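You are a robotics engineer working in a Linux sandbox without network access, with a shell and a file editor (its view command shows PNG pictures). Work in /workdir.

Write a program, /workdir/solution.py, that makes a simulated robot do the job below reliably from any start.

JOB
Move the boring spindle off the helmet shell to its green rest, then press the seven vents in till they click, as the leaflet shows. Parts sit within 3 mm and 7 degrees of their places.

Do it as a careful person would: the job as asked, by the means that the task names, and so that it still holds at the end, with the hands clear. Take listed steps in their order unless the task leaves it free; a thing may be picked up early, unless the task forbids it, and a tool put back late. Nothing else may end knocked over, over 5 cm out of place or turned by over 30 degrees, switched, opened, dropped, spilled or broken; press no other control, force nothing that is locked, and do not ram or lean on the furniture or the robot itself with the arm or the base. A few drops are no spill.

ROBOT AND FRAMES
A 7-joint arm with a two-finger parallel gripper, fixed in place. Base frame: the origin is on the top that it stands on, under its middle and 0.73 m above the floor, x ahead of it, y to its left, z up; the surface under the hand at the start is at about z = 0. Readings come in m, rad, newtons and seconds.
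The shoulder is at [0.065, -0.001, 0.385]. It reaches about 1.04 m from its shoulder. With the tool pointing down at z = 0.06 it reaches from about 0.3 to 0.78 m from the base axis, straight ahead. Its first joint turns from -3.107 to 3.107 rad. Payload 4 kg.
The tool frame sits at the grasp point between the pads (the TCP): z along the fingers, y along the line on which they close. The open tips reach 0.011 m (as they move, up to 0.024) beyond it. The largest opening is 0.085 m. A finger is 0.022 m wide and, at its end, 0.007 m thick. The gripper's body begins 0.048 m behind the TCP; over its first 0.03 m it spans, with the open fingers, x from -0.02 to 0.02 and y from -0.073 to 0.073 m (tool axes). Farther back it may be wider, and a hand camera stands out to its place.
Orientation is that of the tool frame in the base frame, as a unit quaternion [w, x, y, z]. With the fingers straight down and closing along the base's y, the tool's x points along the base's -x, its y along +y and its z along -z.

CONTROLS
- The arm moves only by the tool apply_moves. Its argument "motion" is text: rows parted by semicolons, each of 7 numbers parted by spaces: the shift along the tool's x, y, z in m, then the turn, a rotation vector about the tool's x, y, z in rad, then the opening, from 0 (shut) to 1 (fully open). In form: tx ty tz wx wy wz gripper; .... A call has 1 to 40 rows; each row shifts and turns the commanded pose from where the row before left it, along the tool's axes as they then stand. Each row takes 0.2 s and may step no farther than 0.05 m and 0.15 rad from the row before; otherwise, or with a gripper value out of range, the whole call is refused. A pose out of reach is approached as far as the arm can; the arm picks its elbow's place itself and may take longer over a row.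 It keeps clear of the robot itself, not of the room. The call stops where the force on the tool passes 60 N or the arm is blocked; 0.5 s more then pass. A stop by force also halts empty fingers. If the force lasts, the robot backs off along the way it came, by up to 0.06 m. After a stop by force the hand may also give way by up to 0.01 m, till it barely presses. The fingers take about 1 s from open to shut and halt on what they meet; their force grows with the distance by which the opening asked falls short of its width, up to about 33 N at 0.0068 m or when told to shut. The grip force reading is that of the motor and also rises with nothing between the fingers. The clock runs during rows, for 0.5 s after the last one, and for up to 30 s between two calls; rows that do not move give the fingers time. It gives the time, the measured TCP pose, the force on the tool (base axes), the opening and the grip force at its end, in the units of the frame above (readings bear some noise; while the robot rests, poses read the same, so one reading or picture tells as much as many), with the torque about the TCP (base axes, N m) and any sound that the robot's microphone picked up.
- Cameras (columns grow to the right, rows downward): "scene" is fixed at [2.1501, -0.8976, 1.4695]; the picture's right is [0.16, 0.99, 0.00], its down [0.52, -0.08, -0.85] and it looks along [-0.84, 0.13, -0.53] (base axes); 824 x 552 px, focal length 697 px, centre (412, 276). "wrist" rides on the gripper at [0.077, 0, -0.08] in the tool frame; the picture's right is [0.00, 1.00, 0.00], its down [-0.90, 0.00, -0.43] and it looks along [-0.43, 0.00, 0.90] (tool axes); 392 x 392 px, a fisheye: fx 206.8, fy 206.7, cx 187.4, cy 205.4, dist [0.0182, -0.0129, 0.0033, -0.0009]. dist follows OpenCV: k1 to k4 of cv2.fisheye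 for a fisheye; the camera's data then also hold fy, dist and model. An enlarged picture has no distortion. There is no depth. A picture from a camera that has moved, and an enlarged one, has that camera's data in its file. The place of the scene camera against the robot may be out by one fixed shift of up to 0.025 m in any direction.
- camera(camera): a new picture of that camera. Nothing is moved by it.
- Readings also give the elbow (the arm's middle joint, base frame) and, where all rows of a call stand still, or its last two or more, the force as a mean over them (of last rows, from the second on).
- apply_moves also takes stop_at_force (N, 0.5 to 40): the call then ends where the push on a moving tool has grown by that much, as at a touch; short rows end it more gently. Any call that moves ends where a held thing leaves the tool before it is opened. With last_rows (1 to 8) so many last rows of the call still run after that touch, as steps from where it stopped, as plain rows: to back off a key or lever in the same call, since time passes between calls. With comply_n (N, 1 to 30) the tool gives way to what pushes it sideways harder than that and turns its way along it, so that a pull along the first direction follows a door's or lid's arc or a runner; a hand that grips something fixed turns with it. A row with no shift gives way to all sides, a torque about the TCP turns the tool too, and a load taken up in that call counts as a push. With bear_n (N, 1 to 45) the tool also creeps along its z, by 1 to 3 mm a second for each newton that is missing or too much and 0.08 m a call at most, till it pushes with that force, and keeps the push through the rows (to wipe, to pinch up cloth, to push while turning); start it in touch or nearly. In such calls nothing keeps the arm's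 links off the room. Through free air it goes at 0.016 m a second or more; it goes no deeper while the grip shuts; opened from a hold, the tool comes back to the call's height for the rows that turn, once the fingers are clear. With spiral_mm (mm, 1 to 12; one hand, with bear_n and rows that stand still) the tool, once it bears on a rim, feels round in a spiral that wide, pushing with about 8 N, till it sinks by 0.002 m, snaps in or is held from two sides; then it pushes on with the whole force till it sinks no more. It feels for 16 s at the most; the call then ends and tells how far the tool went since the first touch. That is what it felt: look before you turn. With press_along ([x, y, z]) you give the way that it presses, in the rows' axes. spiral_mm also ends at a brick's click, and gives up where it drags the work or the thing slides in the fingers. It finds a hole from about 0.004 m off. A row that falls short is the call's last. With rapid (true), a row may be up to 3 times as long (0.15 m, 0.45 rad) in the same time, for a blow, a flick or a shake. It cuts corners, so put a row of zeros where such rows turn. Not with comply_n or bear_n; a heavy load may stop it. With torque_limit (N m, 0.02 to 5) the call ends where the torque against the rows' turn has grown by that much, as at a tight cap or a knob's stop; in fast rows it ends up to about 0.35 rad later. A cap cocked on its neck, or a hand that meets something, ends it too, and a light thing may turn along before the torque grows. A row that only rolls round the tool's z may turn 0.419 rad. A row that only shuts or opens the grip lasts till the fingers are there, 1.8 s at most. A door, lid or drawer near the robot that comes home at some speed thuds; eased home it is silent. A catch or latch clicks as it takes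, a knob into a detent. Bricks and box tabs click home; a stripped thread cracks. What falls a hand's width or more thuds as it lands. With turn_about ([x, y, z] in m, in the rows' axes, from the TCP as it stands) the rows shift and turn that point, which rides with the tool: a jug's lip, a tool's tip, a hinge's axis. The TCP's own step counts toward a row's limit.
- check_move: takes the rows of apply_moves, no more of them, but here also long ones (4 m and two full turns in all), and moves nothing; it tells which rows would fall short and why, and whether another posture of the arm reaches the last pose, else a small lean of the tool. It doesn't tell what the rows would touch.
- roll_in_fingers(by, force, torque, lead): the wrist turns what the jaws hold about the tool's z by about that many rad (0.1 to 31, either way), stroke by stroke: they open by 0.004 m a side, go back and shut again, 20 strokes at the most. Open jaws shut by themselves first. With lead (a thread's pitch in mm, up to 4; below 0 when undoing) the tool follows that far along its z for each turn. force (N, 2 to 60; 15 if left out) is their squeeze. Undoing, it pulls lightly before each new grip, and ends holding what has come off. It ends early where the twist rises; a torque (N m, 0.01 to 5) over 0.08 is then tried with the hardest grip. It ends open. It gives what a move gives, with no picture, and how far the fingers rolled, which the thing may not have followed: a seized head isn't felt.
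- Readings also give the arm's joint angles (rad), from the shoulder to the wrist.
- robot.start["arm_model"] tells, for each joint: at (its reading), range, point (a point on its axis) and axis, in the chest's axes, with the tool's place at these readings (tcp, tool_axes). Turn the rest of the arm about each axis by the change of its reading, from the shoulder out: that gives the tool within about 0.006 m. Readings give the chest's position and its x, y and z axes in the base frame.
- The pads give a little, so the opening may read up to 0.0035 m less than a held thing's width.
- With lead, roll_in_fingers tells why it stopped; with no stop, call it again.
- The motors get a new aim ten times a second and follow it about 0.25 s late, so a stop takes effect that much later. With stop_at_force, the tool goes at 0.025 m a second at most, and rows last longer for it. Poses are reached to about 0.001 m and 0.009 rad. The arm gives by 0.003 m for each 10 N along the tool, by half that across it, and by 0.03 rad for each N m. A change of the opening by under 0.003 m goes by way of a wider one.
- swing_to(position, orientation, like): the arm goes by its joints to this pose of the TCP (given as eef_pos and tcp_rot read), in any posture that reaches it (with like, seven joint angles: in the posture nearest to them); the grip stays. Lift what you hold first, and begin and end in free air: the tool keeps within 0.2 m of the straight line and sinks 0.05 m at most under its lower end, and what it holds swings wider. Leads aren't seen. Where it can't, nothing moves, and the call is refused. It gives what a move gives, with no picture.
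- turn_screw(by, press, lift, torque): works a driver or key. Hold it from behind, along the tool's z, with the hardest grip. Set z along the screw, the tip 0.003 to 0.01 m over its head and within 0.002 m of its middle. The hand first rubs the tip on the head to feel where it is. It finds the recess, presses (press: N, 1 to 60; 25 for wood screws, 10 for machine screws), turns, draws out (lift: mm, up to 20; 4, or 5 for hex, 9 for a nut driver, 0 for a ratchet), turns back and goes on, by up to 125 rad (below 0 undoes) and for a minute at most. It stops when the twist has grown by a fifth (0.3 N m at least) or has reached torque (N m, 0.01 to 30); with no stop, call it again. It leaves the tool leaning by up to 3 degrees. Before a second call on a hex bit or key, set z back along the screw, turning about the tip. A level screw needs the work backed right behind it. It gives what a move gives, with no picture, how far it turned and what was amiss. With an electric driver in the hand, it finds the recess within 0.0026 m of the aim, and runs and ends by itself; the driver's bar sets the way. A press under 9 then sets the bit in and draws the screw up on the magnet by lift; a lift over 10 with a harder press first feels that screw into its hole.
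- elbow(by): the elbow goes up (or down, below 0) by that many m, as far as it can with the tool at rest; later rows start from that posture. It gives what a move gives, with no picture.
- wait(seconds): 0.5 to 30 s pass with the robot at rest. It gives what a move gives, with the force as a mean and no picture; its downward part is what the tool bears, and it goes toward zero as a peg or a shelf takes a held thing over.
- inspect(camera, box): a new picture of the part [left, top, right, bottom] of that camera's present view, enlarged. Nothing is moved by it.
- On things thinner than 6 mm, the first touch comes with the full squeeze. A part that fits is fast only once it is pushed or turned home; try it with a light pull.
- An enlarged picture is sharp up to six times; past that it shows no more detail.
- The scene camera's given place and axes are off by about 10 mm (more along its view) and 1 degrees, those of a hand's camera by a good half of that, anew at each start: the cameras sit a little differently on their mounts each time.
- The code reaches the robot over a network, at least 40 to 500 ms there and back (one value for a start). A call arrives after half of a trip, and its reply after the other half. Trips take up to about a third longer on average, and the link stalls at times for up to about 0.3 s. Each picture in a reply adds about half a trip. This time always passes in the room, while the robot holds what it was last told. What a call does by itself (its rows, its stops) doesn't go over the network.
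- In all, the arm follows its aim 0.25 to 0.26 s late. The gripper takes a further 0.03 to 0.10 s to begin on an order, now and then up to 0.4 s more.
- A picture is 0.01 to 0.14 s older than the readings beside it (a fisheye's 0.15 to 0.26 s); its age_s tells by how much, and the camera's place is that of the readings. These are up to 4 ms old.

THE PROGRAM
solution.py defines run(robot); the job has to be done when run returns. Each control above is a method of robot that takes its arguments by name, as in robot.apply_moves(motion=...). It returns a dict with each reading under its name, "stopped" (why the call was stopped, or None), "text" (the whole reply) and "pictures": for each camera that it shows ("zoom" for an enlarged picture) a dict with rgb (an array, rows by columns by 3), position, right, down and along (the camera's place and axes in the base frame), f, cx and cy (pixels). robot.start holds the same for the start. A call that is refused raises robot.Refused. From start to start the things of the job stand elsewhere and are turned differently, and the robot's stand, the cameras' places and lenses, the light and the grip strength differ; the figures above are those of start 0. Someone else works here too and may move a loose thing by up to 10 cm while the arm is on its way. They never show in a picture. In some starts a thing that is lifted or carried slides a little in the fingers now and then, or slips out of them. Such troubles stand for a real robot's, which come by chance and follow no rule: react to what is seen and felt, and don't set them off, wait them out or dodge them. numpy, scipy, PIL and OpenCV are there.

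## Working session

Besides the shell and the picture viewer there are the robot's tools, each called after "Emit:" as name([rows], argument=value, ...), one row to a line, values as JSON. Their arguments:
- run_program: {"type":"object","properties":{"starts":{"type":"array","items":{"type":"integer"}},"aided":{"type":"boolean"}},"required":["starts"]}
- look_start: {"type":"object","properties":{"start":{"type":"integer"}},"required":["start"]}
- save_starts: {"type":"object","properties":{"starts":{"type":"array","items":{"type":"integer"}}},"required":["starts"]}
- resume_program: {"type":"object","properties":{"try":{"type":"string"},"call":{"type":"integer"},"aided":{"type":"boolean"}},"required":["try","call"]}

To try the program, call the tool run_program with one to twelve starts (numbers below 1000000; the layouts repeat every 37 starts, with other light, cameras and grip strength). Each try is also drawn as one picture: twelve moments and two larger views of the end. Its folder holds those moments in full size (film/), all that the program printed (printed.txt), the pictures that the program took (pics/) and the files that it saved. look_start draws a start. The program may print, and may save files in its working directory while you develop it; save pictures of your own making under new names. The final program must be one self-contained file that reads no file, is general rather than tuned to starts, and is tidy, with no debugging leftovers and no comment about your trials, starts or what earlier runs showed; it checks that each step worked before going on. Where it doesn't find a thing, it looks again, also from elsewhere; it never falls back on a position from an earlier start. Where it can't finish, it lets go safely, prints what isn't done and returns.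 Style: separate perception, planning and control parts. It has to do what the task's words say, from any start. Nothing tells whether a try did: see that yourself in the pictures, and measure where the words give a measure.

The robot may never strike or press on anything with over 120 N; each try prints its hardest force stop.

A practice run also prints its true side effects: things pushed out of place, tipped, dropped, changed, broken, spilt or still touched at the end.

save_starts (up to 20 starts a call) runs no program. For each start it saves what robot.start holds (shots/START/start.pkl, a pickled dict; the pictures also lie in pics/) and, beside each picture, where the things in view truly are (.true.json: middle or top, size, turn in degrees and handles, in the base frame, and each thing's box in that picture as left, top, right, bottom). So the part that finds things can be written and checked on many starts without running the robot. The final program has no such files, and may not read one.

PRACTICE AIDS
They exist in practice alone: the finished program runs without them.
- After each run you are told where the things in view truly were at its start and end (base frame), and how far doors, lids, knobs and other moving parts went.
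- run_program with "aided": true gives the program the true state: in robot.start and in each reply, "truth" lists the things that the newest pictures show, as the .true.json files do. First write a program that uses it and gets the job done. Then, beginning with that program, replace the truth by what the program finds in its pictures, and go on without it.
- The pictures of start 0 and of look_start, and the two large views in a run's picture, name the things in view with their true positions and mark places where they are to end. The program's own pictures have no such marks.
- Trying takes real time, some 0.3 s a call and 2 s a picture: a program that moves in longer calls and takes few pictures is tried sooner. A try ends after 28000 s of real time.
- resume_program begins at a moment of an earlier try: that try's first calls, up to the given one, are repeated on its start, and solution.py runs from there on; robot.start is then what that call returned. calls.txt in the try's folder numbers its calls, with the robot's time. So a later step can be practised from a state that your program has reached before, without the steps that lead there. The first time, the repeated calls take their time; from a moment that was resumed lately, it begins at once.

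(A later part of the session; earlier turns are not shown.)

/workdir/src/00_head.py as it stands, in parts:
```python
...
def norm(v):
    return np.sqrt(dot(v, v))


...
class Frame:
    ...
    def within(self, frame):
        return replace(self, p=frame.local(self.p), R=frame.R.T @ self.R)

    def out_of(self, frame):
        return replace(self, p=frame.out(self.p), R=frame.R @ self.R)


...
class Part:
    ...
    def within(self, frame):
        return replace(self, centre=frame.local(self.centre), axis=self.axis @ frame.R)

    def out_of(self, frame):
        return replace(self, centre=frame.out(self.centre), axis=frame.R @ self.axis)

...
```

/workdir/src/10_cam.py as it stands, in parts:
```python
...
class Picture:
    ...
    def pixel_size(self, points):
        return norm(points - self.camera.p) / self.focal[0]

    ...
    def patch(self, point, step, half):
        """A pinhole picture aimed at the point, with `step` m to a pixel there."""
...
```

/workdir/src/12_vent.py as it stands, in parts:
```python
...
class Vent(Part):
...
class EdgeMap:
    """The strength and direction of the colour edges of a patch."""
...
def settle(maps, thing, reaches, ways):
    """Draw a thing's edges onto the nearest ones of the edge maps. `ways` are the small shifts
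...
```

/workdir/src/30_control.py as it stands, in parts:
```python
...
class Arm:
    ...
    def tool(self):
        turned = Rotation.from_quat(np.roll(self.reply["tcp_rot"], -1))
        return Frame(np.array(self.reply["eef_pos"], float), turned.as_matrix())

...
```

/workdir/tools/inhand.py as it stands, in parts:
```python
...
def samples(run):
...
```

```bash
cd /workdir && sed -n 1,330p src/20_plan.py
```

```text
# ======================================================================================
# Planning
# ======================================================================================

def beyond(gaps):
    """The signed distance from a box-like body, given the gaps beyond its pairs of faces."""
    return np.sqrt(sum(np.maximum(gap, 0) ** 2 for gap in gaps)) + np.minimum(np.max(gaps, 0), 0)


def box_distance(xyz, low, high):
    return beyond([np.maximum(a - v, v - b) for v, a, b in zip(xyz, low, high)])


def post_distance(xyz, x, y, radius, low, high):
    return beyond([np.hypot(xyz[0] - x, xyz[1] - y) - radius, np.maximum(low - xyz[2], xyz[2] - high)])


def shell_radius(x, y):
    """The radius of the shell's wall towards a place of the jig's frame."""
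    return np.interp(np.arctan2(y, x), circle(len(SHELL_RADII)), SHELL_RADII, period=2 * np.pi)


def shell_distance(xyz):
    wall, spread = shell_radius(*xyz[:2]), np.hypot(*xyz[:2])
    out, up = spread / wall, np.maximum(xyz[2] - WALL_TOP, 0) / DOME_HEIGHT
    size = np.hypot(out, up) + 1e-9
    return np.minimum((size - 1) * size / (np.hypot(out / wall, up / DOME_HEIGHT) + 1e-9),
                      beyond([spread - wall - BRIM_WIDTH, xyz[2] - BRIM_TOP]))


class World:
    """The obstacles: the fixtures, the spindle where it stands, loose and seated vents."""

    def __init__(self, jig, spindle=None):
        self.jig, self.spindle = jig, spindle
        self.loose, self.seated = [], []

    def floor(self, points):
        """The height of the table, board, plate or rack under the points."""
        x, y, _ = np.moveaxis(self.jig.local(points), -1, 0)[..., None]
        x0, x1, y0, y1, top = SLABS.T
        return np.max(top * (x > x0) * (x < x1) * (y > y0) * (y < y1), -1)

    def dome(self, points):
        """The height of the shell under the points; 0 beside it."""
        x, y, _ = np.moveaxis(self.jig.local(points), -1, 0)
        inside = np.maximum(1 - (np.hypot(x, y) / shell_radius(x, y)) ** 2, 0)
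        return (inside > 0) * WALL_TOP + DOME_HEIGHT * np.sqrt(inside)

    def hazard(self, points):
        """About how likely a thing that falls from the points is to roll off the table or
        into a corner. From the shell it runs outwards."""
        local = self.jig.local(points)[..., :2]
        runs = np.where(self.dome(points) > 0, 0.36 / (norm(local) + 0.01), 1)
        edge = np.minimum(runs * local[..., 1] - TABLE_FRONT, TABLE_END - runs * local[..., 0])
        fall = np.clip(points[..., 2] - self.floor(points) - 0.016, 0, 0.17)
        return np.exp(-np.maximum(edge, 0) / (0.012 + 0.4 * fall)) + 0.3 * fall

    def distance(self, points, ignore=None):
        """How far the points are from the nearest obstacle other than the one to ignore."""
        base = np.ascontiguousarray(points.reshape(-1, 3).T)
        local = np.ascontiguousarray(self.jig.local(base.T).T)
        found = [base[2], shell_distance(local),
                 post_distance(local, *REST_TOP[:2], REST_RADIUS, REST_TOP[2] - REST_DEPTH, REST_TOP[2]),
                 post_distance(local, *REST_TOP[:2], 0.014, 0, REST_TOP[2]),
                 box_distance(base, *STAND_PLATE)]
        found += [post_distance(base, *post) for post in STAND_POSTS]
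        found += [np.max(faces[:, :3] @ local - faces[:, 3:], 0) for faces in SURROUNDINGS]
        found += [box_distance(local, (x0, y0, -1), (x1, y1, top)) for x0, x1, y0, y1, top in SLABS]
        found += [norm(local.T - clamp) - 0.016 for clamp in CLAMPS]
        found += [norm(base.T - vent.centre) - 0.015 for vent in self.loose + self.seated
                  if vent is not ignore]
        if self.spindle is not None and self.spindle is not ignore:
            found.append(box_distance(self.spindle.local(base.T).T, *SPINDLE_BOX))
        return np.min(found, 0).reshape(points.shape[:-1])

    def settled(self, vent, eye):
        """The vent moved along the line of sight onto the surface under it, unless it is
        clearly propped up higher."""
        ray = vent.centre - eye
        gap = vent.centre[2] - vent_height(vent.axis) - self.floor(vent.centre)
        return vent.shifted(-ray * gap / ray[2]) if gap < 0.03 * norm(ray) else vent

    def in_sight(self, eye, points):
        share = np.linspace(0.035 / norm(eye - points), 1, 18).T[..., None]
        return self.distance(points[:, None] + share * (eye - points)[:, None]).min(1) > 0.011

    def cells(self, xs, ys):
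        """Places on the jig frame's grid where the head of a loose vent could be."""
        points = self.jig.out(grid(xs, ys, [0]))
        dome = self.dome(points)
        points[:, 2] = np.maximum(self.floor(points), dome) + 0.014
        level = (dome == 0) | (dome > 0.155)
        return points[level & (World(self.jig, self.spindle).distance(points) > 0.002)]


def world_at_first(jig):
    return World(jig, Spindle(jig.out(COLLARS[0].centre), jig.R, score=1))


def stands_on(spindle, place):
    """Whether the spindle stands upright with its flange down on that place."""
    miss = spindle.centre - place - SPINDLE_BALANCE * UP
    return norm(miss[:2]) < 0.006 and abs(miss[2]) < 0.004 and angle(spindle.R[:, 2], UP) < 0.11


def clear_of_hand(tool, opening, points):
    """Whether the hand's camera has the points in its view and not behind the fingers."""
    rays = unit(tool.local(points) - CAMERA.p)
    balls = hand_balls(opening)
    balls = balls[balls[:, 2] > -0.06]
    offsets = balls[:, :3] - CAMERA.p
    hidden = angle(rays[:, None], offsets) < np.arcsin(balls[:, 3] / norm(offsets)) + 0.05
    return ~hidden.any(1) & (angle(rays, CAMERA.R[:, 2]) < 0.85)


def arm_chain(q):
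    """The elbow, the wrist and the forearm's axes at the joint angles q."""
    upper = turn_about(UP, q[..., 0]) @ turn_about(EY, q[..., 1])
    fore = upper @ turn_about(-UP, q[..., 2]) @ turn_about(EY, q[..., 3])
    elbow = SHOULDER + UPPER_ARM * upper[..., 2]
    return elbow, elbow + FOREARM * fore[..., 2], fore


def tool_at(q):
    _, wrist, fore = arm_chain(q)
    R = fore @ turn_about(-UP, q[..., 4]) @ turn_about(EY, q[..., 5]) @ turn_about(UP, np.pi - q[..., 6])
    return Frame(wrist + HAND_LENGTH * R[..., 2], R)


def postures(tool, twist):
    """The joint angles for tool poses, given the third joint's angle and with the sixth bent
    forward; and how far they are from the ends of their ranges (below 0: out of reach)."""
    reach = tool.p - HAND_LENGTH * tool.R[..., 2] - SHOULDER
    cosine = (dot(reach, reach) - UPPER_ARM ** 2 - FOREARM ** 2) / (2 * UPPER_ARM * FOREARM)
    bend = np.arccos(np.clip(cosine, -1, 1))
    ahead, aside = FOREARM * np.sin(bend) * np.cos(twist), -FOREARM * np.sin(bend) * np.sin(twist)
    level = dot(reach[..., :2], reach[..., :2]) - aside ** 2
    out = np.sqrt(np.maximum(level, 0))
    q = np.zeros((*out.shape, 7))
    q[..., 0] = np.arctan2(reach[..., 1], reach[..., 0]) - np.arctan2(aside, out)
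    q[..., 1] = np.arctan2(out, reach[..., 2]) - np.arctan2(ahead, UPPER_ARM + FOREARM * np.cos(bend))
    q[..., 2], q[..., 3] = twist, bend
    rest = np.swapaxes(arm_chain(q)[2], -1, -2) @ tool.R
    q[..., 4] = -np.arctan2(rest[..., 1, 2], rest[..., 0, 2])
    q[..., 5] = np.arccos(np.clip(rest[..., 2, 2], -1, 1))
    q[..., 6] = np.pi - np.arctan2(rest[..., 2, 1], -rest[..., 2, 0])
    q = wrap(q)
    room = np.minimum(q - JOINT_LOW, JOINT_HIGH - q).min(-1)
    return q, np.min([room, q[..., 3] - 0.2, q[..., 5] - 0.2, 4 * (out - 0.08)], 0)


def posture_at(tool, reading):
    """The joint angles, near those read, at which the arm's model has the tool at that pose."""
    def misses(q):
        model = tool_at(q)
        return np.r_[model.p - tool.p, 0.2 * (model.R - tool.R).ravel(), 0.01 * (q - reading)]

    return least_squares(misses, reading).x


def hand_points(tool, balls):
    return tool.p[..., None, :] + balls[:, :3] @ np.swapaxes(tool.R, -1, -2)


def arm_clearance(world, q):
    """The least gap between the arm's links and the world, or the upper arm and the hand."""
    elbow, wrist, _ = arm_chain(q)
    links = [SHOULDER + t * (elbow - SHOULDER) for t in (0.5, 0.62, 0.75, 0.87)]
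    links += [elbow + t * (wrist - elbow) for t in np.linspace(0, 0.85, 6)]
    links = np.stack(links, -2)
    hand = hand_points(tool_at(q), np.array([(0, 0, 0), (0, 0, -0.1), (0.06, 0, -0.12)]))
    own = norm(hand[..., None, :] - links[..., None, :4, :]).min((-1, -2)) - 0.13
    return np.minimum(world.distance(links).min(-1) - 0.06, own)


def clearance(world, q, balls):
    """The least gap round the arm and the balls; small balls, as at the fingers, need less."""
    hand = world.distance(hand_points(tool_at(q), balls)) - balls[:, 3]
    return np.minimum((hand * np.where(balls[:, 3] < 0.02, 1.6, 1)).min(-1), arm_clearance(world, q))


def travel_time(a, b):
    return np.abs(a - b).max(-1) / 0.34


def fingertips(tool):
    return tool.p + PAD_TIP * tool.R[..., 2]


def high_postures(start, goal, chance):
    """Postures over either end of a way, and scattered over its middle."""
    found = []
    for q in (start, goal):
        tool = tool_at(q)
        shifts = np.r_[np.outer([0.02, 0.05, 0.1, 0.17, 0.25, 0.35], UP),
                       np.outer([-0.05, -0.12], tool.R[:, 2]), chance.normal([0, 0, 0.15], 0.1, (25, 3))]
        found.append(postures(tool.shifted(shifts), q[2])[0])
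    scatter = chance.normal([0, -0.3, 0, -0.1, 0, 0, 0], 0.35, (200, 7)) * np.linspace(0.3, 2, 200)[:, None]
    return np.concatenate(found + [start + chance.random((200, 1)) * (goal - start) + scatter])


def low_postures(world, start, goal, chance):
    """Postures with the fingertips a little over the table, or beside and over the shell."""
    low = world.jig.out(grid(steps(-0.42, 0.42, 0.03), steps(-0.26, 0.23, 0.03), [0]))
    low[:, 2] = world.floor(low[:, None] + 0.03 * spokes(UP, 6)).max(1) + 0.046
    high = world.jig.out(chance.uniform([-0.35, -0.2, 0.06], [0.35, 0.2, 0.33], (400, 3)))
    between = start + chance.random((len(low) + len(high), 1)) * (goal - start)
    R = tool_at(between).R
    found, room = postures(Frame(np.r_[low, high] - PAD_TIP * R[..., 2], R), between[:, 2])
    return found[room > 0.05]


def cheapest_way(nodes, pairs, costs, passable):
    """The cheapest passable way from the first node to the last over the pairs; may be empty."""
    graph = csr_matrix((costs, pairs), (len(nodes), len(nodes)))
    graph, passed = graph.maximum(graph.T), set()
    for _ in range(300):
        lengths, onward = dijkstra(graph, indices=len(nodes) - 1, return_predecessors=True)
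        if lengths[0] == np.inf:
            break
        way = [0]
        while way[-1] != len(nodes) - 1:
            way.append(onward[way[-1]])
        for a, b in zip(way, way[1:]):
            if (a, b) not in passed and not passable(nodes[a], nodes[b]):
                graph[a, b] = graph[b, a] = np.inf
                break
            passed.add((a, b))
        else:
            return nodes[way]
    return nodes[:0]


def plan_route(world, start, goal, balls, loaded, chance):
    """Postures that lead the hand's balls from start to goal with room to spare, if any do.
    A load is carried low, and away from the table's edge."""
    ends = np.array([start, goal])
    end_room = clearance(world, ends, balls)

    def free(q):
        wanted = np.minimum(0.7 * end_room, end_room) - 0.002 + 0.06 * np.abs(q[:, None] - ends).max(-1)
        return clearance(world, q, balls) > np.minimum(wanted.min(1), 0.035)

    def passable(a, b):
        return free(np.linspace(a, b, 3 + int(np.abs(a - b).max() / 0.035))).all()

    def costs(a, b, stop):
        hazard = world.hazard(fingertips(tool_at(np.linspace(a, b, 9)[1::2]))).mean(0) if loaded else 0
        return (travel_time(a, b) + stop + 0.5 * norm(a - b)) * (1 + 60 * hazard)

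    if not loaded and passable(start, goal):
        return [start, goal]
    for neighbours in (10, 20):
        nodes = high_postures(start, goal, chance)
        if loaded:
            nodes = np.r_[nodes, low_postures(world, start, goal, chance)]
        usable = np.all((nodes > JOINT_LOW + 0.05) & (nodes < JOINT_HIGH - 0.05), 1) & free(nodes)
        nodes = np.r_[[start], nodes[usable & (nodes[:, 3] > 0.25) & (nodes[:, 5] > 0.15)], [goal]]
        places = np.c_[fingertips(tool_at(nodes)), 0.07 * nodes]
        near = np.argsort(norm(places[:, None] - places), 1)[:, 1:neighbours + 1]
        a, b = np.repeat(np.arange(len(nodes)), near.shape[1]), near.ravel()
        nodes = cheapest_way(nodes, (a, b), costs(nodes[a], nodes[b], 0), passable)
        if len(nodes):
            a, b = np.triu_indices(len(nodes), 1)
            return list(cheapest_way(nodes, (a, b), costs(nodes[a], nodes[b], 0.9), passable))
    return []


@dataclass
class Station:
    """A tool pose to work at, the pose from which it is approached in a straight line, and
    the arm's posture there."""
    pose: Frame
    entry: Frame
    posture: np.ndarray
    opening: float
    cost: float
    index: int


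TWISTS = steps(-1.5, 1.5, 0.5)


def stations(world, now, poses, costs, backs=0.0, opening=FULL_OPENING, ignore=None, margin=0.0):
    """Those of the poses that the hand and arm can take, cheapest first. `backs` are the
    shifts from the poses to their entries; `now` is the arm's posture."""
    if not len(costs):
        return []
    backs = np.broadcast_to(backs, poses.p.shape)
    balls = hand_balls(opening)
    points = hand_points(poses, balls)
    gaps = np.min([world.distance(points + t * backs[:, None], ignore) for t in (0, 0.2, 0.5, 1)], 0)
    gaps -= balls[:, 3] + margin
    fingers, body = gaps[:, balls[:, 3] < 0.02].min(1), gaps[:, balls[:, 3] >= 0.02].min(1)
    costs = costs + 0.5 * np.clip(1 - fingers / 0.003, 0, 1) + 2 * np.clip(1 - body / 0.025, 0, 1) ** 2
    keep = np.flatnonzero((fingers > 0) & (body > 0.002))
    if not len(keep):
        return []
    tools = Frame(poses.p[keep, None], poses.R[keep, None])
    (inner, inner_room), (outer, outer_room) = (
        postures(tools.shifted(t * backs[keep, None]), TWISTS) for t in (0, 1))
    room = np.minimum(inner_room, outer_room)
    total = costs[keep, None] + 0.3 * np.abs(TWISTS) + 2 * np.clip(1 - room / 0.3, 0, 1) ** 2
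    if now is not None:
        total += 0.12 * travel_time(now, outer)
    total[(room < 0.06) | (np.abs(inner - outer).max(-1) > 0.9)] = np.inf
    order = np.argsort(total, None)[:min(1500, np.isfinite(total).sum())]
    if not len(order):
        return []
    rows, columns = np.unravel_index(order, total.shape)
    gap = np.minimum(*(arm_clearance(world, q[rows, columns]) for q in (inner, outer)))
    total = total[rows, columns] + 2 * np.clip(1 - gap / 0.04, 0, 1) ** 2
    found = {}
    for k in np.argsort(total):
        index = keep[rows[k]]
        if gap[k] > margin and index not in found and len(found) < 40:
            pose = Frame(poses.p[index], poses.R[index])
            found[index] = Station(pose, pose.shifted(backs[index]), outer[rows[k], columns[k]],
                                   opening, total[k], index)
    return list(found.values())


def vantages(world, now, eyes, yaws, costs=0.0):
    """Stations with the tool upright and the camera at one of the eyes; costs by eye and yaw."""
    R = np.tile(turn_about(UP, yaws) @ TOOL_DOWN, (len(eyes), 1, 1))
    poses = Frame(np.repeat(eyes, len(yaws), 0) - R @ CAMERA.p, R)
    costs = np.broadcast_to(costs, (len(eyes), len(yaws))).ravel()
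    return stations(world, now, poses, costs, margin=0.025)
```

```bash
cd /workdir && sed -n 330,640p src/20_plan.py; cat src/30_control.py
```

```text
def vantages_round(world, now, point, height, used):
    """Vantages that look at a point from some height over it, from sides other than the used ones."""
    yaws, radius = circle(12), 0.3 * height + 0.07
    eyes = point + height * UP - radius * turn_about(UP, yaws) @ EX
    costs = 3 * wrap(yaws[:, None] - yaws) ** 2
    for eye in used:
        costs += 6 * np.exp(-(norm(eyes - eye) / (1.2 * radius)) ** 2)[:, None]
    hidden = [not World(world.jig).in_sight(eye, point[None] + 0.01 * UP)[0] for eye in eyes]
    return vantages(world, now, eyes, yaws, costs + 3 * np.array(hidden)[:, None])


def spindle_balls(spindle):
    heights, radii = np.array([(-11, 6), (2, 17), (24, 22), (52, 29), (76, 29), (100, 29), (121, 29)]).T
    return np.c_[spindle.out(np.outer(heights, UP) / 1000), radii / 1000]


def way_out(world, balls):
    """The shift, upright if that scrapes nothing, that takes the balls well clear of the world."""
    ways = unit(UP + np.r_[[(0, 0, 0)], 0.4 * spokes(UP, 8), spokes(UP, 8)])
    shifts = ways[:, None] * steps(0, 0.3, 0.01)[:, None]
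    gaps = (world.distance(shifts[:, :, None] + balls[:, :3]) - balls[:, 3])
    scraping = np.maximum(np.minimum(gaps[:, :1], 0) - gaps, 0).max((1, 2))
    best = np.argmin(scraping + 0.012 * angle(ways, UP))
    return shifts[best, np.argmax(gaps[best].min(1) > 0.014)]


def spindle_holds():
    """Ways for the spindle to sit in the fingers (tool frame) and how poor each is. The table
    gives the fingers' lean in degrees, and in mm the grip's height and how far it stops short."""
    table = [(0, 112, 0, 0), (20, 117, 0, 0.4), (40, 121, 0, 0.8), (135, 55, 6, 1.5)]
    table += [(lean, height, short, 1) for height in (55, 75, 95, 110)
              for lean, short in ((60, 11), (75, 7), (90, 7), (105, 7), (120, 11))]
    table += [(lean, 18, 4, 3) for lean in (150, 165, 180)]
    holds = []
    for lean, height, short, cost in table:
        for side in (-1, 1) if lean % 180 else (1,):
            R = turn(EY * np.radians(side * lean)) @ TOOL_DOWN
            cap_hidden = side * lean > 30
            holds.append((Spindle((short * UP - height * R[:, 2]) / 1000, R), cost + 1.5 * cap_hidden))
    return holds


def tool_holding(held, spindle):
    """The tool poses at which a spindle that is held so has the given poses."""
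    R = spindle.R @ held.R.T
    return Frame(spindle.p - R @ held.p, R)


def rest_stations(world, now, held, rest):
    """Ways to stand the held spindle on its rest, rather square to the jig and not turned."""
    yaws = circle(24)
    poses = tool_holding(held, Frame(rest, turn_about(UP, yaws) @ world.jig.R))
    costs = np.abs(np.sin(2 * yaws))
    if now is not None:
        costs += 0.3 * (3 - np.einsum("nij,ij->n", poses.R, tool_at(now).R))
    return stations(world, now, poses, costs, (SPINDLE_BIT + 0.03) * UP, ignore=world.spindle)


def resting_costs(world, rest):
    """The spindle's holds, each made dearer by how awkward it is to stand it on its rest so."""
    holds = []
    for held, cost in spindle_holds():
        found = rest_stations(world, None, held, rest)
        holds.append((held, cost + (found[min(2, len(found) - 1)].cost if found else 15)))
    return holds


def spindle_stations(world, now, spindle, holds, failed=()):
    """Ways to pick the spindle up, cheapest first; those like the failed poses come late."""
    faces = Frame(spindle.p, spindle.R @ turn_about(UP, circle(4)))
    tools = [tool_holding(held, faces) for held, _ in holds]
    poses = Frame(np.concatenate([tool.p for tool in tools]), np.concatenate([tool.R for tool in tools]))
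    costs = np.repeat([cost for _, cost in holds], 4) + 50 * norm((poses.p - spindle.centre)[:, :2])
    costs += 2 * np.abs(poses.R[:, 2, 1]) + repeats(poses, failed)
    found = []
    for opening, extra in ((FULL_OPENING, 0), (0.058, 1)):
        found += stations(world, now, poses, costs + extra, -0.07 * poses.R[..., 2], opening, spindle)
    return sorted(found, key=lambda station: station.cost)


def repeats(poses, failed):
    """An extra cost for poses that are like the failed ones."""
    return sum(3 * ((np.einsum("nij,ij->n", poses.R, pose.R) > 2.85) & (norm(poses.p - pose.p) < 0.02))
               for pose in failed)


def free_spots(world, now, size, room):
    """Level places of that half size with that much room round them, the handiest first, with costs."""
    spots = world.jig.out(grid(steps(-0.4, 0.45, 0.025), steps(-0.26, 0.24, 0.025), [0]))
    spots[:, 2] = world.floor(spots)
    level = np.all(world.floor(spots[:, None] + size * spokes(UP, 12)) == spots[:, 2:], 1)
    spots = spots[level & (world.distance(spots + 0.06 * UP) > 0.05)]
    for vent in world.loose:
        spots = spots[norm(spots - vent.centre) > room]
    unhandy = 8 * np.abs(norm((spots - SHOULDER)[:, :2]) - 0.46) + 8 * norm(spots - tool_at(now).p)
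    unhandy += 10 * world.hazard(spots + 0.06 * UP) - 8 * np.minimum(world.distance(spots + 0.15 * UP), 0.13)
    chosen = []
    for k in np.argsort(unhandy):
        if len(chosen) < 6 and all(norm(spots[k] - spot) > 0.06 for spot, _ in chosen):
            chosen.append((spots[k], unhandy[k]))
    return chosen


def lay_down_stations(world, now, held, holds):
    """Ways to lay the held spindle down, or stand it on its cap, for a new grip."""
    lying = turn(EY * np.pi / 2) @ turn_about(UP, circle(4))
    targets, costs = [], []
    for spot, unhandy in free_spots(world, now, 0.06, 0.11):
        for R in turn_about(UP, circle(8)) @ world.jig.R:
            targets += [Spindle(spot + UP * SPINDLE_WIDTH / 2 - SPINDLE_BALANCE * face[:, 2], face)
                        for face in R @ lying]
            targets.append(Spindle(spot + UP * SPINDLE_TOP, R @ TOOL_DOWN))
            costs += [unhandy + 3 * abs(R[:, 0] @ world.jig.R[:, 1])] * 4 + [unhandy + 5]
    if not targets:
        return
    poses = tool_holding(held, Frame(*map(np.array, zip(*((t.p, t.R) for t in targets)))))
    found = stations(world, now, poses, np.array(costs), 0.06 * UP, 0.062, margin=-0.002)
    dear = []
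    for station in found:
        next_grips = spindle_stations(world, station.posture, targets[station.index], holds)
        if next_grips and next_grips[0].cost < 14:
            yield station
        else:
            dear.append(station)
    yield from dear


WIDE, NARROW, HOVER = 0.042, 0.031, 0.045
PAD_CORNERS = grid([-PAD_HALF, PAD_HALF], [0], [PAD_TIP])
FINGERS_ALONG = np.array([0, 0, 1.0])
LEANS = np.linspace(-0.72, 0.72, 13)


def fingertip_lead(centres, direction):
    """How far the fingertips reach past a vent's head middle along a direction (tool frame)."""
    return np.max([dot(corner - centres, direction) for corner in PAD_CORNERS], 0)


def insertable(held):
    """Whether a vent that is held so (tool frame) can be pressed home."""
    return (angle(-held.axis, FINGERS_ALONG) < 0.8 and abs(held.axis[1]) < 0.3
            and fingertip_lead(held.centre, -held.axis) < HEAD_HALF + 0.001)


def grasps(world, vent, opening, seating):
    """Tool poses that pinch the vent, and their costs. The cheapest hold it ready for its
    hole (`seating` is the cost of that by LEANS); dearer ones let it be stood up, laid on its
    side or just moved, for a new grip."""
    closings = np.r_[spokes(vent.axis, 24), [vent.axis, -vent.axis]]
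    closings = closings[np.abs(closings[:, 2]) < 0.3]
    steepest = unit(closings * closings[:, 2:] - UP)
    R = np.stack([np.cross(closings, steepest), closings, steepest], -1)
    R = (R[:, None] @ turn_about(EY, np.radians(steps(-60, 60, 5)))).reshape(-1, 3, 3)
    axes, downs = vent.axis @ R, -R[:, 2]
    lean = np.arctan2(axes[:, 0], -axes[:, 2])
    endwise = np.abs(axes[:, 1]) > 0.5
    centres = grid(steps(-0.009, 0.009, 0.001), [0], steps(0.014, 0.027, 0.0005))
    line = centres[:, None] + axes[:, None, None] * np.linspace(-HEAD_HALF, 0.0043, 12)[:, None]
    inside = np.minimum(PAD_HALF - np.abs(line[..., 0]), PAD_TIP - line[..., 2])
    hold = np.clip(inside / 0.001, 0, 1).mean(-1) + 20 * np.clip(inside, 0, 0.005).mean(-1)
    hold -= 3 * np.abs(centres[:, 0])
    pads = grid([-0.012, 0.012], np.outer([-1, 1], [opening / 2, opening / 2 + 0.009]).ravel(), [0.005])
    floors = world.floor(vent.centre + pads @ np.swapaxes(R, 1, 2)).max(1)
    hold[fingertip_lead(centres, downs[:, None]) > vent.centre[2] - floors[:, None] - 0.0022] = 0
    sides = unit(FINGERS_ALONG - axes * axes[:, 2:])
    purposes = ((-axes, HEAD_HALF - 0.0012, np.interp(lean, LEANS, seating, 99, 99) + lean ** 2),
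                (-axes, 0.013, 3 + np.abs(lean)), (sides, 0.0095, 8 + sides[:, 0] ** 2 + endwise),
                (axes, 0.004, 12 + axes[:, 0] ** 2))
    places, turns, costs = [], [], []
    for direction, lead, cost in purposes:
        merit = hold * (fingertip_lead(centres, direction[:, None]) < lead)
        use = (direction[:, 0] < 0.66) & (direction[:, 2] > 0.55) & (merit.max(1) > 0.45) & (cost < 20)
        middle = vent.centre - np.outer(endwise * STEM_LENGTH / 2, vent.axis)
        places.append((middle - np.einsum("nij,nj->ni", R, centres[merit.argmax(1)]))[use])
        turns.append(R[use])
        costs.append((cost + 3 * (1 - merit.max(1)) + 2 * np.abs(R[:, 2, 1]))[use])
    return Frame(np.concatenate(places), np.concatenate(turns)), np.concatenate(costs)


def pinches(vent, opening):
    """Tool poses that just catch the vent between the pads, to get it out of a corner, and
    their costs."""
    yaw, lean, roll, x, z = grid(circle(24), steps(-1.05, 1.05, 0.35), [-0.4, 0, 0.4],
                                 [-0.006, 0, 0.006], [0.016, 0.02, 0.023, 0.0255]).T
    R = turn_about(UP, yaw) @ turn_about(EY, lean) @ turn_about(EX, roll) @ TOOL_DOWN
    along = R[..., 1] @ vent.axis
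    skew = np.sqrt(np.maximum(1 - along ** 2, 0))
    ahead, behind = (np.max(VENT_PROFILE @ [skew, side * along], 0) for side in (1, -1))
    places = vent.centre - np.einsum("nij,nj->ni", R, np.c_[x, (behind - ahead) / 2, z])
    costs = 16 + 4e4 * (z - 0.016) ** 2 + 150 * np.abs(x) + np.abs(lean) + 3 * np.abs(roll) + 4 * skew * np.abs(along)
    fits = ahead + behind < opening - 0.004
    return Frame(places[fits], R[fits]), costs[fits]


def grasp_stations(world, now, vent, seating, failed=(), anyhow=False):
    """Ways to pick the vent up, cheapest first; those like the failed poses come late."""
    found = []

    def add(poses, costs, opening):
        found.extend(stations(world, now, poses, costs + 0.7 * (opening == NARROW) + repeats(poses, failed),
                              -0.055 * poses.R[..., 2], opening, vent))
        found.sort(key=lambda station: station.cost)

    for opening in (WIDE, NARROW):
        if not found or found[0].cost > 2.5:
            add(*grasps(world, vent, opening, seating), opening)
    for opening in (WIDE, NARROW):
        if anyhow and (not found or found[0].cost > 19):
            add(*pinches(vent, opening), opening)
    return found


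def tool_for(held, target, like):
    """The tool pose that brings the held vent to the target with the least turn from `like`."""
    R = turn_onto(like @ held.axis, target.axis) @ like
    return Frame(target.centre - R @ held.centre, R)


def placings(held, target):
    """Tool poses all round the target's axis that bring the held vent there."""
    R = turn_about(target.axis, circle(24)) @ turn_onto(held.axis, target.axis)
    return Frame(target.centre - R @ held.centre, R)


def seat_stations(world, now, held, seat):
    poses = placings(held, seat)
    return stations(world, now, poses, 0.5 * angle(poses.R[..., 2], -UP), 0.035 * seat.axis,
                    0.036, margin=-0.0015)


def sheltered_stations(world, now, held, seat):
    """Ways to bring the held vent over its seat, each from an entry near by from which it
    would not roll off the table."""
    hovers = [station.pose.shifted(HOVER * seat.axis) for station in seat_stations(world, now, held, seat)[:5]]
    over = seat.centre + HOVER * seat.axis
    entries = np.r_[[over], world.jig.out(grid(steps(-0.12, 0.12, 0.04), [0, 0.04], [0.235]))]
    hazards = world.hazard(np.linspace(entries, over, 6))
    costs = 60 * (hazards[0] + 2 * norm(entries - over) * hazards.mean(0))
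    found = []
    for rank, hover in enumerate(hovers):
        poses = Frame(np.tile(hover.p, (len(entries), 1)), np.tile(hover.R, (len(entries), 1, 1)))
        found += stations(world, now, poses, costs + 0.5 * rank, entries - over, 0.036, margin=0.004)[:2]
    return sorted(found, key=lambda station: station.cost)


def seating_costs(world, seat):
    """How awkward it is to press a vent home that leans in the fingers by each of LEANS."""
    costs = []
    for lean in LEANS:
        axis = np.array([np.sin(lean), 0, -np.cos(lean)])
        centre = PAD_CORNERS[int(lean < 0)] + axis * 0.005 if abs(lean) > 0.3 else FINGERS_ALONG * 0.021
        found = seat_stations(world, None, Part(centre, axis), seat)
        costs.append(found[min(2, len(found) - 1)].cost + (len(found) < 3) if found else 99)
    return np.array(costs) - min(min(costs), 20)


def put_down_stations(world, now, held, seating):
    """Ways to stand or lay the held vent in a free place from which it can be gripped anew,
    each with the vent as it will lie."""
    targets, poses, costs = [], [], []
    for spot, unhandy in free_spots(world, now, 0.028, 0.07):
        for axis in np.r_[[UP, -UP], spokes(UP, 8) @ world.jig.R.T]:
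            target = Part(spot + UP * (vent_height(axis) + 0.001), axis, held.colour)
            ring = placings(held, target)
            rolls_to_edge = abs(axis @ world.jig.R[:, 0])
            for p, R in zip(ring.p, ring.R):
                if R[2, 2] < -0.45 and abs(R[2, 1]) < 0.3:
                    targets.append(target)
                    poses.append((p, R))
                    costs.append(unhandy + 4 * (1 - axis[2]) + rolls_to_edge + 3 * abs(R[2, 1]))
    if not poses:
        return
    poses = Frame(*map(np.array, zip(*poses)))
    prospects, dear = {}, []
    for station in stations(world, now, poses, np.array(costs), 0.025 * UP, 0.036, margin=-0.001):
        target = targets[station.index]
        if target not in prospects:
            next_grips = grasp_stations(world, station.posture, target, seating)
            prospects[target] = next_grips[0].cost if next_grips else np.inf
        if prospects[target] < 7 - 4 * min(target.axis[2], 0):
            yield station, target
        else:
            dear.append((station, target))
    yield from sorted(dear, key=lambda pair: prospects[pair[1]])


def search_stations(world, now, cells, weights, visited):
    """Vantages over the table, by how much weight of the cells they show from above."""
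    eyes = world.jig.out(grid(steps(-0.45, 0.45, 0.1), steps(-0.34, 0.16, 0.1), [0.3, 0.43]))
    eyes = eyes[np.all([norm(eyes - eye) > 0.03 for eye in visited] + [world.distance(eyes) > 0.08], 0)]
    cells, weights = cells[::1 + len(cells) // 300], weights[::1 + len(cells) // 300]
    gains = np.zeros(len(eyes))
    for k, eye in enumerate(eyes):
        under = angle(eye - cells, UP) < 0.55
        if under.any():
            gains[k] = weights[under] @ world.in_sight(eye, cells[under])
    useful = gains > 0
    if not useful.any():
        return []
    return vantages(world, now, eyes[useful], circle(8), -2 * np.log(gains[useful, None]))


# ======================================================================================
# Control
# ======================================================================================

class Setback(Exception):
    """A step did not work out; it may be tried again."""


class DeadEnd(Exception):
    """A step did not work out, and trying it again would not help."""


class Arm:
    """Moves, grips and takes pictures, and keeps track of the commanded pose (`aim`)."""

    def __init__(self, robot):
        self.robot, self.reply = robot, robot.start
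        self.lens = robot.start["pictures"]["wrist"]
        self.aim, self.opening = self.tool, FULL_OPENING
        self.mount, self.still, self.heard = np.zeros(6), True, ""

    @property
    def tool(self):
        turned = Rotation.from_quat(np.roll(self.reply["tcp_rot"], -1))
        return Frame(np.array(self.reply["eef_pos"], float), turned.as_matrix())

    @property
    def posture(self):
        return posture_at(self.tool, np.array(self.reply["joint angles"], float))

    @property
    def width(self):
        return self.reply["gripper_width"]

    @property
    def holding(self):
        return self.opening == 0 and self.width > 0.009

    def _note(self, reply, goal):
        """Take in a move's reply; whether the move got to its goal."""
        self.reply, self.still = reply, False
        self.heard += reply["text"].partition("heard:")[2].partition("\n")[0]
        self.aim, miss = goal, goal.local(self.tool.p)
        if reply["stopped"] or norm(miss) > 0.004 + 0.0003 * norm(np.array(reply["contact_force"])) \
                or np.trace(goal.R.T @ self.tool.R) < 1 + 2 * np.cos(0.05):
            self.aim = self.tool
        log(f"   move {goal.p} miss {(self.tool.p - goal.p) * 1000} F {reply['contact_force']} w {self.width} q {reply['joint angles']} t {reply['time_s']}", (reply["stopped"] or "")[:60], *[h.split("\n")[0] for h in reply["text"].split("heard:")[1:]])  #dbg
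        return self.aim is goal

    def _rows(self, start, goal, step):
        shift, twist = goal.p - start.p, Rotation.from_matrix(start.R.T @ goal.R).as_rotvec()
        count = int(np.clip(np.ceil(max(norm(shift) / step, norm(twist) / 0.1)), 1, 40))
        return ";".join(" ".join(f"{value:.6f}" for value in (
            *(shift / count @ start.R @ turn(twist * k / count)), *(twist / count),
            self.opening / FULL_OPENING)) for k in range(count))

    def line(self, goal, step=0.025, **options):
        """Move straight to the goal, `step` m to a row; whether it got there."""
        return self.path([(goal, step)], **options)

    def path(self, legs, **options):
        """Move along straight legs, each a goal and its m to a row; whether it got to the end."""
        poses = [self.aim] + [goal for goal, _ in legs]
        rows = ";".join(self._rows(start, *leg) for start, leg in zip(poses, legs))
        return self._note(self.robot.apply_moves(motion=rows, **options), poses[-1])

    def can_reach(self, goal):
        return not self.robot.check_move(motion=self._rows(self.aim, goal, 0.025)).get("would fall short")

    def swing(self, start, goal):
        """Move by the joints from one posture to another; whether it got there."""
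        way = tool_at(np.linspace(start, goal, 9))
        bulge = norm(np.cross(way.p - way.p[0], unit(way.p[-1] - way.p[0]))).max()
        if bulge > 0.12 or way.p[:, 2].min() < way.p[[0, -1], 2].min() - 0.025:
            return self.swing(start, (start + goal) / 2) and self.swing((start + goal) / 2, goal)
        poses = [Frame(p, R) for p, R in zip(way.p[1:], way.R[1:])]
        try:
            reply = self.robot.swing_to(
                position=poses[-1].p.tolist(), like=goal.tolist(),
                orientation=np.roll(Rotation.from_matrix(poses[-1].R).as_quat(), 1).tolist())
        except self.robot.Refused:
            log("   refused", goal)  #dbg
            return all(self.can_reach(pose) and self.line(pose, stop_at_force=10) for pose in poses)
        log("   like", goal, "off", np.abs(np.array(reply["joint angles"]) - goal).max())  #dbg
        return self._note(reply, poses[-1]) and np.abs(reply["joint angles"] - goal).max() < 0.5

    def grip(self, opening):
        if opening != self.opening:
            self.opening, aim = opening, self.aim
            self.line(aim)
            self.aim = self.aim if self.reply["stopped"] else aim

    def feel_in(self, direction, force):
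        """Feel round for the hole that a held thing has just missed, and push it in."""
        rows = ";".join([self._rows(self.aim, self.aim, 1)] * 5)
        reply = self.robot.apply_moves(motion=rows, bear_n=force, spiral_mm=4,
                                       press_along=(direction @ self.aim.R).tolist())
        log("   spiral:", reply["text"].partition("first touch")[2][:30])  #dbg
        self._note(reply, self.aim)
        self.aim = self.tool

    def pause(self, seconds):
        self.reply, self.still = self.robot.wait(seconds=seconds), True

    def look(self):
        if not self.still:
            self.pause(0.5)
        return Picture(self.robot.camera(camera="wrist")["pictures"]["wrist"], self.mount)

    def overview(self):
        return Picture(self.robot.camera(camera="scene")["pictures"]["scene"])

    def lens_now(self):
        """The wide picture's geometry at the present pose."""
        axes = self.tool.R @ CAMERA.R
        return Picture(dict(self.lens, position=self.tool.out(CAMERA.p), right=axes[:, 0],
                            down=axes[:, 1], along=axes[:, 2]), self.mount)

    def zoom(self, point, half):
        """An enlarged picture that reaches `half` m to each side of the point."""
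        if not self.still:
            self.pause(0.5)
        lens = self.lens_now()
        size = np.array(lens.rgb.shape[1::-1])
        half = np.clip(half / lens.pixel_size(point), 30, 130)
        middle = np.clip(lens.project(point), half, size - half)
        box = np.r_[middle - half, middle + half].astype(int).tolist()
        return Picture(self.robot.inspect(camera="wrist", box=box)["pictures"]["zoom"], self.mount)
```

```bash
cd /workdir && cat tools/inhand.py tools/ed.py tools/build.py tools/load.py; cat tools/story.py | head -50
```

```text
exec(open('/workdir/tools/load.py').read())
import re
from PIL import ImageDraw
def vecs(l): return [np.array(x.split(),float) for x in re.findall(r'\[([-\d. e+]+)\]',l)]
def tool_of(pic):
    R=pic.given.R@CAMERA.R.T
    return Frame(pic.given.p-R@CAMERA.p,R)
def samples(run):
    L=open(run+'/log.txt').read().splitlines()
    mount=vecs([l for l in L if l.startswith('calibrated')][-1])[1]
    lines=[l for l in L if l.startswith('in hand')]
    fs=sorted(glob.glob(run+'/pics/*_zoom.json'),key=lambda f:int(f.split('/')[-1].split('_')[0])); out=[]; k=0
    for f in fs:
        if k==len(lines): break
        d=json.load(open(f))
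        if d['f']<700: continue
        pic=Picture(ld(f[:-5]),mount); v=vecs(lines[k])
        # tool pose from the last move
        T=TOOLS(run,L,lines[k],pic)
        if T is None: continue
        px=pic.project(T.out(v[2])); size=pic.rgb.shape[0]
        if norm(px-size/2)<0.06*size and abs(0.024/pic.pixel_size(T.out(v[2]))/(size/2)-1)<0.15:
            out.append(dict(f=f,pic=pic,tool=T,seen=Vent(v[0],unit(v[1])),exp=Vent(v[2],unit(v[3])),score=float(lines[k].split()[2]),err=v[4] if len(v)>4 else None,line=lines[k])); k+=1
    assert k==len(lines),(run,k,len(lines))
    return out
def TOOLS(run,L,line,pic):
    i=L.index(line); m=[l for l in L[:i] if l.startswith('   move')][-1]
    p=vecs(m)[0]+vecs(m)[1]/1000; q=np.array(eval(re.search(r'q (\[.*?\])',m)[1]))
    R=tool_at(q).R
    if norm(p+R@CAMERA.p-pic.given.p)>0.004: return None
    return Frame(p,turn_onto(R@CAMERA.p,pic.given.p-p)@R)
def draw(s,vent=None,size=300):
    T=s['tool']; c=T.out(s['exp'].centre); patch=s['pic'].patch(c,0.048/size,0.024)
    im=Image.fromarray(np.clip(patch.rgb,0,255).astype(np.uint8)); d=ImageDraw.Draw(im)
    if vent is not None:
        for u,v in patch.project(vent.edges(patch.camera.p)[0]): d.point([(u,v)],fill=(0,255,0))
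        d.text((3,3),f"{s['f'].split('/')[1][4:]} {s['f'][-13:-10]} {vent.score:.2f}",fill=(255,0,255))
    return im
def montage(ims,cols):
    s=ims[0].width; W=Image.new('RGB',(s*cols,s*((len(ims)+cols-1)//cols)))
    for k,i in enumerate(ims): W.paste(i,(s*(k%cols),s*(k//cols)))
    W.save('view/a.png')
if __name__=='__main__':
    S=sum((samples(r) for p in sys.argv[1:] for r in sorted(glob.glob(f'runs/{p}_*'))),[])
    print(len(S),np.sort([s['score'] for s in S])[:20])
    E=np.array([s['err'] for s in S if s['err'] is not None and norm(s['err'])<15]); print(E.mean(0),E.std(0))
    S.sort(key=lambda s:s['score'])
    montage([draw(s,replace(s['seen'].out_of(s['tool']),score=s['score'])) for s in S[:15]],5)
import re
def sub(path, old, new, count=1):
    s=open(path).read()
    assert s.count(old)>=1, (path, old)
    assert count!=1 or s.count(old)==1, (path, old, s.count(old))
    open(path,'w').write(s.replace(old,new))
def between(path, a, b, new):
    s=open(path).read(); i=s.index(a); j=s.index(b,i) if b else len(s)
    open(path,'w').write(s[:i]+new+s[j:])
import glob,sys,re
s=''.join(open(f).read() for f in sorted(glob.glob('/workdir/src/*.py')))
if len(sys.argv)>1 and sys.argv[1]=='final':
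    s=''.join(l for l in s.splitlines(True) if not l.rstrip().endswith('#dbg'))
else:
    s+='''

import pickle, time
np.set_printoptions(precision=4, suppress=True, linewidth=200)
def log(*a):
    with open("log.txt", "a") as f: print(*a, file=f)
    if str(a[0]).startswith(("SETBACK", "calibrated", "resurvey", "put down")): print(*[str(x)[:70] for x in a[:3]], flush=True)
def keep(name, x): pickle.dump((x[0].jig.p, x[0].jig.R, x[1]), open(name + ".pkl", "wb"))
TRUTH = {"all": []}
class Spy:
    def __init__(self, robot): self.__dict__["r"] = robot
    def __getattr__(self, name):
        f = getattr(self.r, name)
        if not callable(f) or name == "Refused": return f
        def call(**k):
            reply = f(**k)
            if reply.get("truth") and name in ("camera", "inspect"): TRUTH["all"] = reply["truth"]
            if "heard" in reply["text"] and name == "wait": log("   heard while waiting", reply["text"].partition("heard")[2][:30])
            return reply
        return call
def true_thing(name): return [(t["centre"], t["yaw"], t["tilt"]) for t in TRUTH["all"] if name in t["name"]]
def true_error(vent, frame=None):
    best = None
    for t in TRUTH["all"]:
        if t["name"].endswith(" vent"):
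            a, y = np.radians(t["tilt"]), np.radians(t["yaw"])
            axis = np.array([np.sin(a) * np.cos(y), np.sin(a) * np.sin(y), np.cos(a)])
            d = vent.centre - 0.0045 * vent.axis - np.array(t["centre"])
            if best is None or norm(d) < best[0]: best = (norm(d), d if frame is None else d @ frame.R, t, axis)
    if best is None: return ""
    return f"| true {best[2]['name'][:3]} err {np.round(best[1] * 1000, 1)} tilt {best[2]['tilt']} (mine {np.degrees(angle(vent.axis, UP)):.0f}) yaw {best[2]['yaw']}"
plain_run = run
def run(robot):
    plain_run(Spy(robot))
'''
    if len(sys.argv)>1: s+=open(sys.argv[1]).read()
open('/workdir/solution.py','w').write(s); print(len(s.splitlines()),'lines')
import sys,pickle,time,json,glob,os
for _f in sorted(glob.glob('/workdir/src/*.py')): exec(compile(open(_f).read(),_f,'exec'))
np.set_printoptions(precision=4,suppress=True,linewidth=170)
from PIL import Image
def ld(f):
    d=json.load(open(f+'.json')); d={k:np.array(v) if isinstance(v,list) else v for k,v in d.items()}; d['rgb']=np.array(Image.open(f+'.png').convert('RGB')); return d
def truth(s):
    t=json.load(open(f'/workdir/shots/{s%37}/pics/000_scene.true.json'))['things']; t2=json.load(open(f'/workdir/shots/{s%37}/pics/000_wrist.true.json'))['things']
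    sp=[x for x in t+t2 if 'spindle' in x['name']][0]
    vs=[]
    for x in t+t2:
        if x['name'].endswith(' vent') and not any(x['centre']==y['centre'] for y in vs): vs.append(x)
    return level_frame(sp['centre'][0],sp['centre'][1],np.radians(sp['yaw'])),vs
def yaw_of(f): return np.degrees(np.arctan2(f.R[1,0],f.R[0,0]))
def log(*a): pass
def true_error(*a): return ''
import sys,re,glob
r=sys.argv[1].split(':'); run=glob.glob(f'runs/{int(r[0]):03d}_start{r[1] if len(r)>1 else "*"}')[0]
lo=float(sys.argv[2]) if len(sys.argv)>2 else 0; hi=float(sys.argv[3]) if len(sys.argv)>3 else 1e9
t=0; L=open(run+'/log.txt').read().splitlines()
def short(l): return re.sub(r'\s+',' ',re.sub(r'(\.\d{3})\d+',r'\1',l)).replace('[ ','[')
for k,l in enumerate(L):
    m=re.search(r' t ([\d.]+)',l) if l.startswith('   move') else None
    if m:
        t=float(m[1]); rest=l[m.end():].strip()
        if lo<=t<=hi and ('thud' in rest or ('stopped' in rest and 'changed by' not in rest)): print(f'{t:5.0f}   ',rest[:90])
        continue
    if not lo<=t<=hi: continue
    if l.startswith('pick') and any(x.startswith('pick') for x in L[k+1:k+9]) and not any(x.startswith('SETBACK') for x in L[k+1:k+9]): continue
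    if l.startswith(('pick','SETBACK','put down','in hand','spindle','confirm','resurvey','   spiral','   heard','   refused')) or (l.startswith('  route') and '[[' in l): print(f'{t:5.0f}',short(l)[:200])
    if l.startswith('SEAT'): print(f'{t:5.0f}',short(l)[:50],'snap' in l)
```

```bash
cd /workdir && cat > /tmp/ih.py <<'EOF'
exec(open('/workdir/tools/inhand.py').read().split("if __name__")[0])
S=sum((samples(r) for p in sys.argv[1:] for r in sorted(glob.glob(f'runs/{p}_*'))),[])
pickle.dump([{k:(v if k not in('pic','tool','seen','exp') else None) for k,v in s.items()} for s in S],open('/tmp/x.pkl','wb'))
def constrained(picture,tool,held):
    exp=held.out_of(tool)
    step=np.clip(0.7*picture.pixel_size(exp.centre),0.00015,0.0004)
    reaches=np.array([1.6,1.2,1.0,0.8,0.6,0.5,0.4,0.4])*1e-3/step
    x,y,z=tool.R.T
    ways=np.array([np.r_[0.001*x,0,0,0],np.r_[0.001*y,0,0,0],np.r_[0.001*z,0,0,0],np.r_[0,0,0,0.1*y]])
    return settle([EdgeMap(picture.patch(exp.centre,step,0.025),1.0,0.6)],Vent(exp.centre,exp.axis),reaches,ways)
rows=[]
for s in S:
    c=constrained(s['pic'],s['tool'],s['exp']).within(s['tool'])
    s['c']=c
    if s['err'] is not None and norm(s['err'])<15:
        true=s['seen'].centre-0.0045*s['seen'].axis-s['err']/1000
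        e2=(c.centre-0.0045*c.axis-true)*1000
        e0=(s['exp'].centre-0.0045*s['exp'].axis-true)*1000
        rows.append(np.r_[s['err'],e2,e0])
        if s['score']<0.6 or abs(c.score-s['score'])>0.1: print(s['f'][5:16],s['f'][-13:-10],s['score'],round(c.score,2),s['err'],np.round(e2,1),np.round(e0,1),s['exp'].axis)
rows=np.array(rows); print(len(rows)); print(np.median(rows,0)); print(rows.std(0)); print(1.48*np.median(np.abs(rows-np.median(rows,0)),0))
EOF
python /tmp/ih.py 018
```

```text
018_start10 168 0.76 0.16 [-0.5 -0.3 -1.1] [-0.6 -0.2 -5.6] [-1.8  0.1 -3.9] [ 0.1893 -0.0095 -0.9819]
018_start10 268 0.8 0.25 [-1.3 -0.1 -0.5] [-1.7  0.4  3.5] [1.6 0.5 1.2] [-0.8134 -0.      0.5816]
018_start10 301 0.76 0.62 [-1.5 -1.2  1.2] [-1.5 -0.9  1.6] [-0.  -0.4  1. ] [-0.6481  0.     -0.7615]
018_start10 306 0.34 0.67 [ 0.5 -1.6 -3.5] [-1.7 -1.1  1.5] [-1.9 -0.9  1.3] [-0.6552  0.0299 -0.7549]
018_start10 313 0.34 0.32 [ 1.3 -0.2 -5.2] [ 1.4 -0.4 -5.5] [ 0.6 -1.6 -4.2] [-0.7015 -0.0985 -0.7058]
018_start10 376 0.58 0.45 [-0.5 -1.3 -1. ] [ 1.6  0.1 -1.5] [ 1.6 -0.6 -0.2] [ 0.1971  0.9758 -0.0945]
018_start10 381 0.81 0.53 [-2.3 -0.7  1.2] [-0.7 -2.2 -1. ] [-0.5 -2.  -0.8] [-0.0469  0.998   0.0427]
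018_start10 398 0.64 0.85 [ 0.6 -0.6  0.7] [-0.7 -0.6  0. ] [-2.3 -0.6  2.5] [ 0.8113 -0.     -0.5847]
018_start2/ 097 0.56 0.55 [-0.6  0.3 -0.6] [-0.5  0.8 -0.1] [-0.5  0.2 -1.2] [ 0.0998 -0.0136 -0.9949]
018_start2/ 297 0.59 0.59 [-0.8 -0.3 -0.8] [-1.1 -0.4 -0.7] [-0.6 -0.3 -0.5] [ 0.0182  0.0035 -0.9998]
018_start2/ 325 0.58 0.58 [-0.6 -0.1 -1.1] [-0.9 -0.  -1. ] [-0.7 -0.  -1.3] [-0.0738 -0.0056 -0.9973]
018_start27 271 0.77 0.64 [-1.2 -0.1  1.2] [ 0.9 -0.4 -1.5] [ 0.3  0.3 -1.1] [-0.6372  0.     -0.7707]
018_start27 277 0.82 0.25 [-1.4  0.5  1.8] [-3.6  0.6  1.3] [-2.6 -0.2 -0.5] [-0.6395  0.0078 -0.7688]
018_start27 623 0.64 0.22 [ 0.3 -0.9 -0.8] [ 1.3  0.1 -2.3] [ 0.2 -0.  -0.9] [ 0.5801 -0.0072 -0.8145]
018_start3/ 107 0.68 0.1 [-0.2  0.3 -0.7] [ 0.6  0.4 -5.7] [-0.5  0.7 -4.6] [ 0.1822  0.0087 -0.9832]
018_start3/ 193 0.82 0.45 [-1.  -0.1  0.4] [-1.3  0.   0.7] [0.1 0.1 1.1] [-0.3259  0.     -0.9454]
018_start3/ 258 0.91 0.36 [-0.7  0.5 -0.7] [-1.1 -0.5 -0.4] [-1.2 -0.7 -1.6] [ 0.8126  0.0063 -0.5828]
018_start3/ 308 0.77 0.44 [-1.2  0.8  0.8] [ 3.   0.7 -5.5] [-1.1  0.2 -0.7] [-0.4909  0.     -0.8712]
018_start5/ 096 0.66 0.48 [-0.7 -0.6  0.8] [-0.3 -0.8  1. ] [ 0.  -0.3  0.6] [-0.5986 -0.     -0.8011]
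018_start5/ 141 0.29 0.69 [-3.   0.2  1.5] [-0.6  0.4  0.8] [-1.1  0.7  1.3] [-0.5667  0.0103 -0.8239]
018_start5/ 197 0.92 0.6 [-1.2 -0.2 -0.7] [ 2.1 -0.3 -4.4] [-1.4 -0.2 -4. ] [ 0.8178  0.0002 -0.5754]
145
[-0.8    -0.1    -0.3    -0.7242 -0.1303 -0.1184 -0.5895 -0.0438 -0.2   ]
[0.6181 0.4748 0.8907 0.8276 0.5591 1.2936 0.8306 0.4652 1.2044]
[0.592  0.444  0.74   0.6989 0.5069 0.8603 0.7815 0.4232 0.9995]
```

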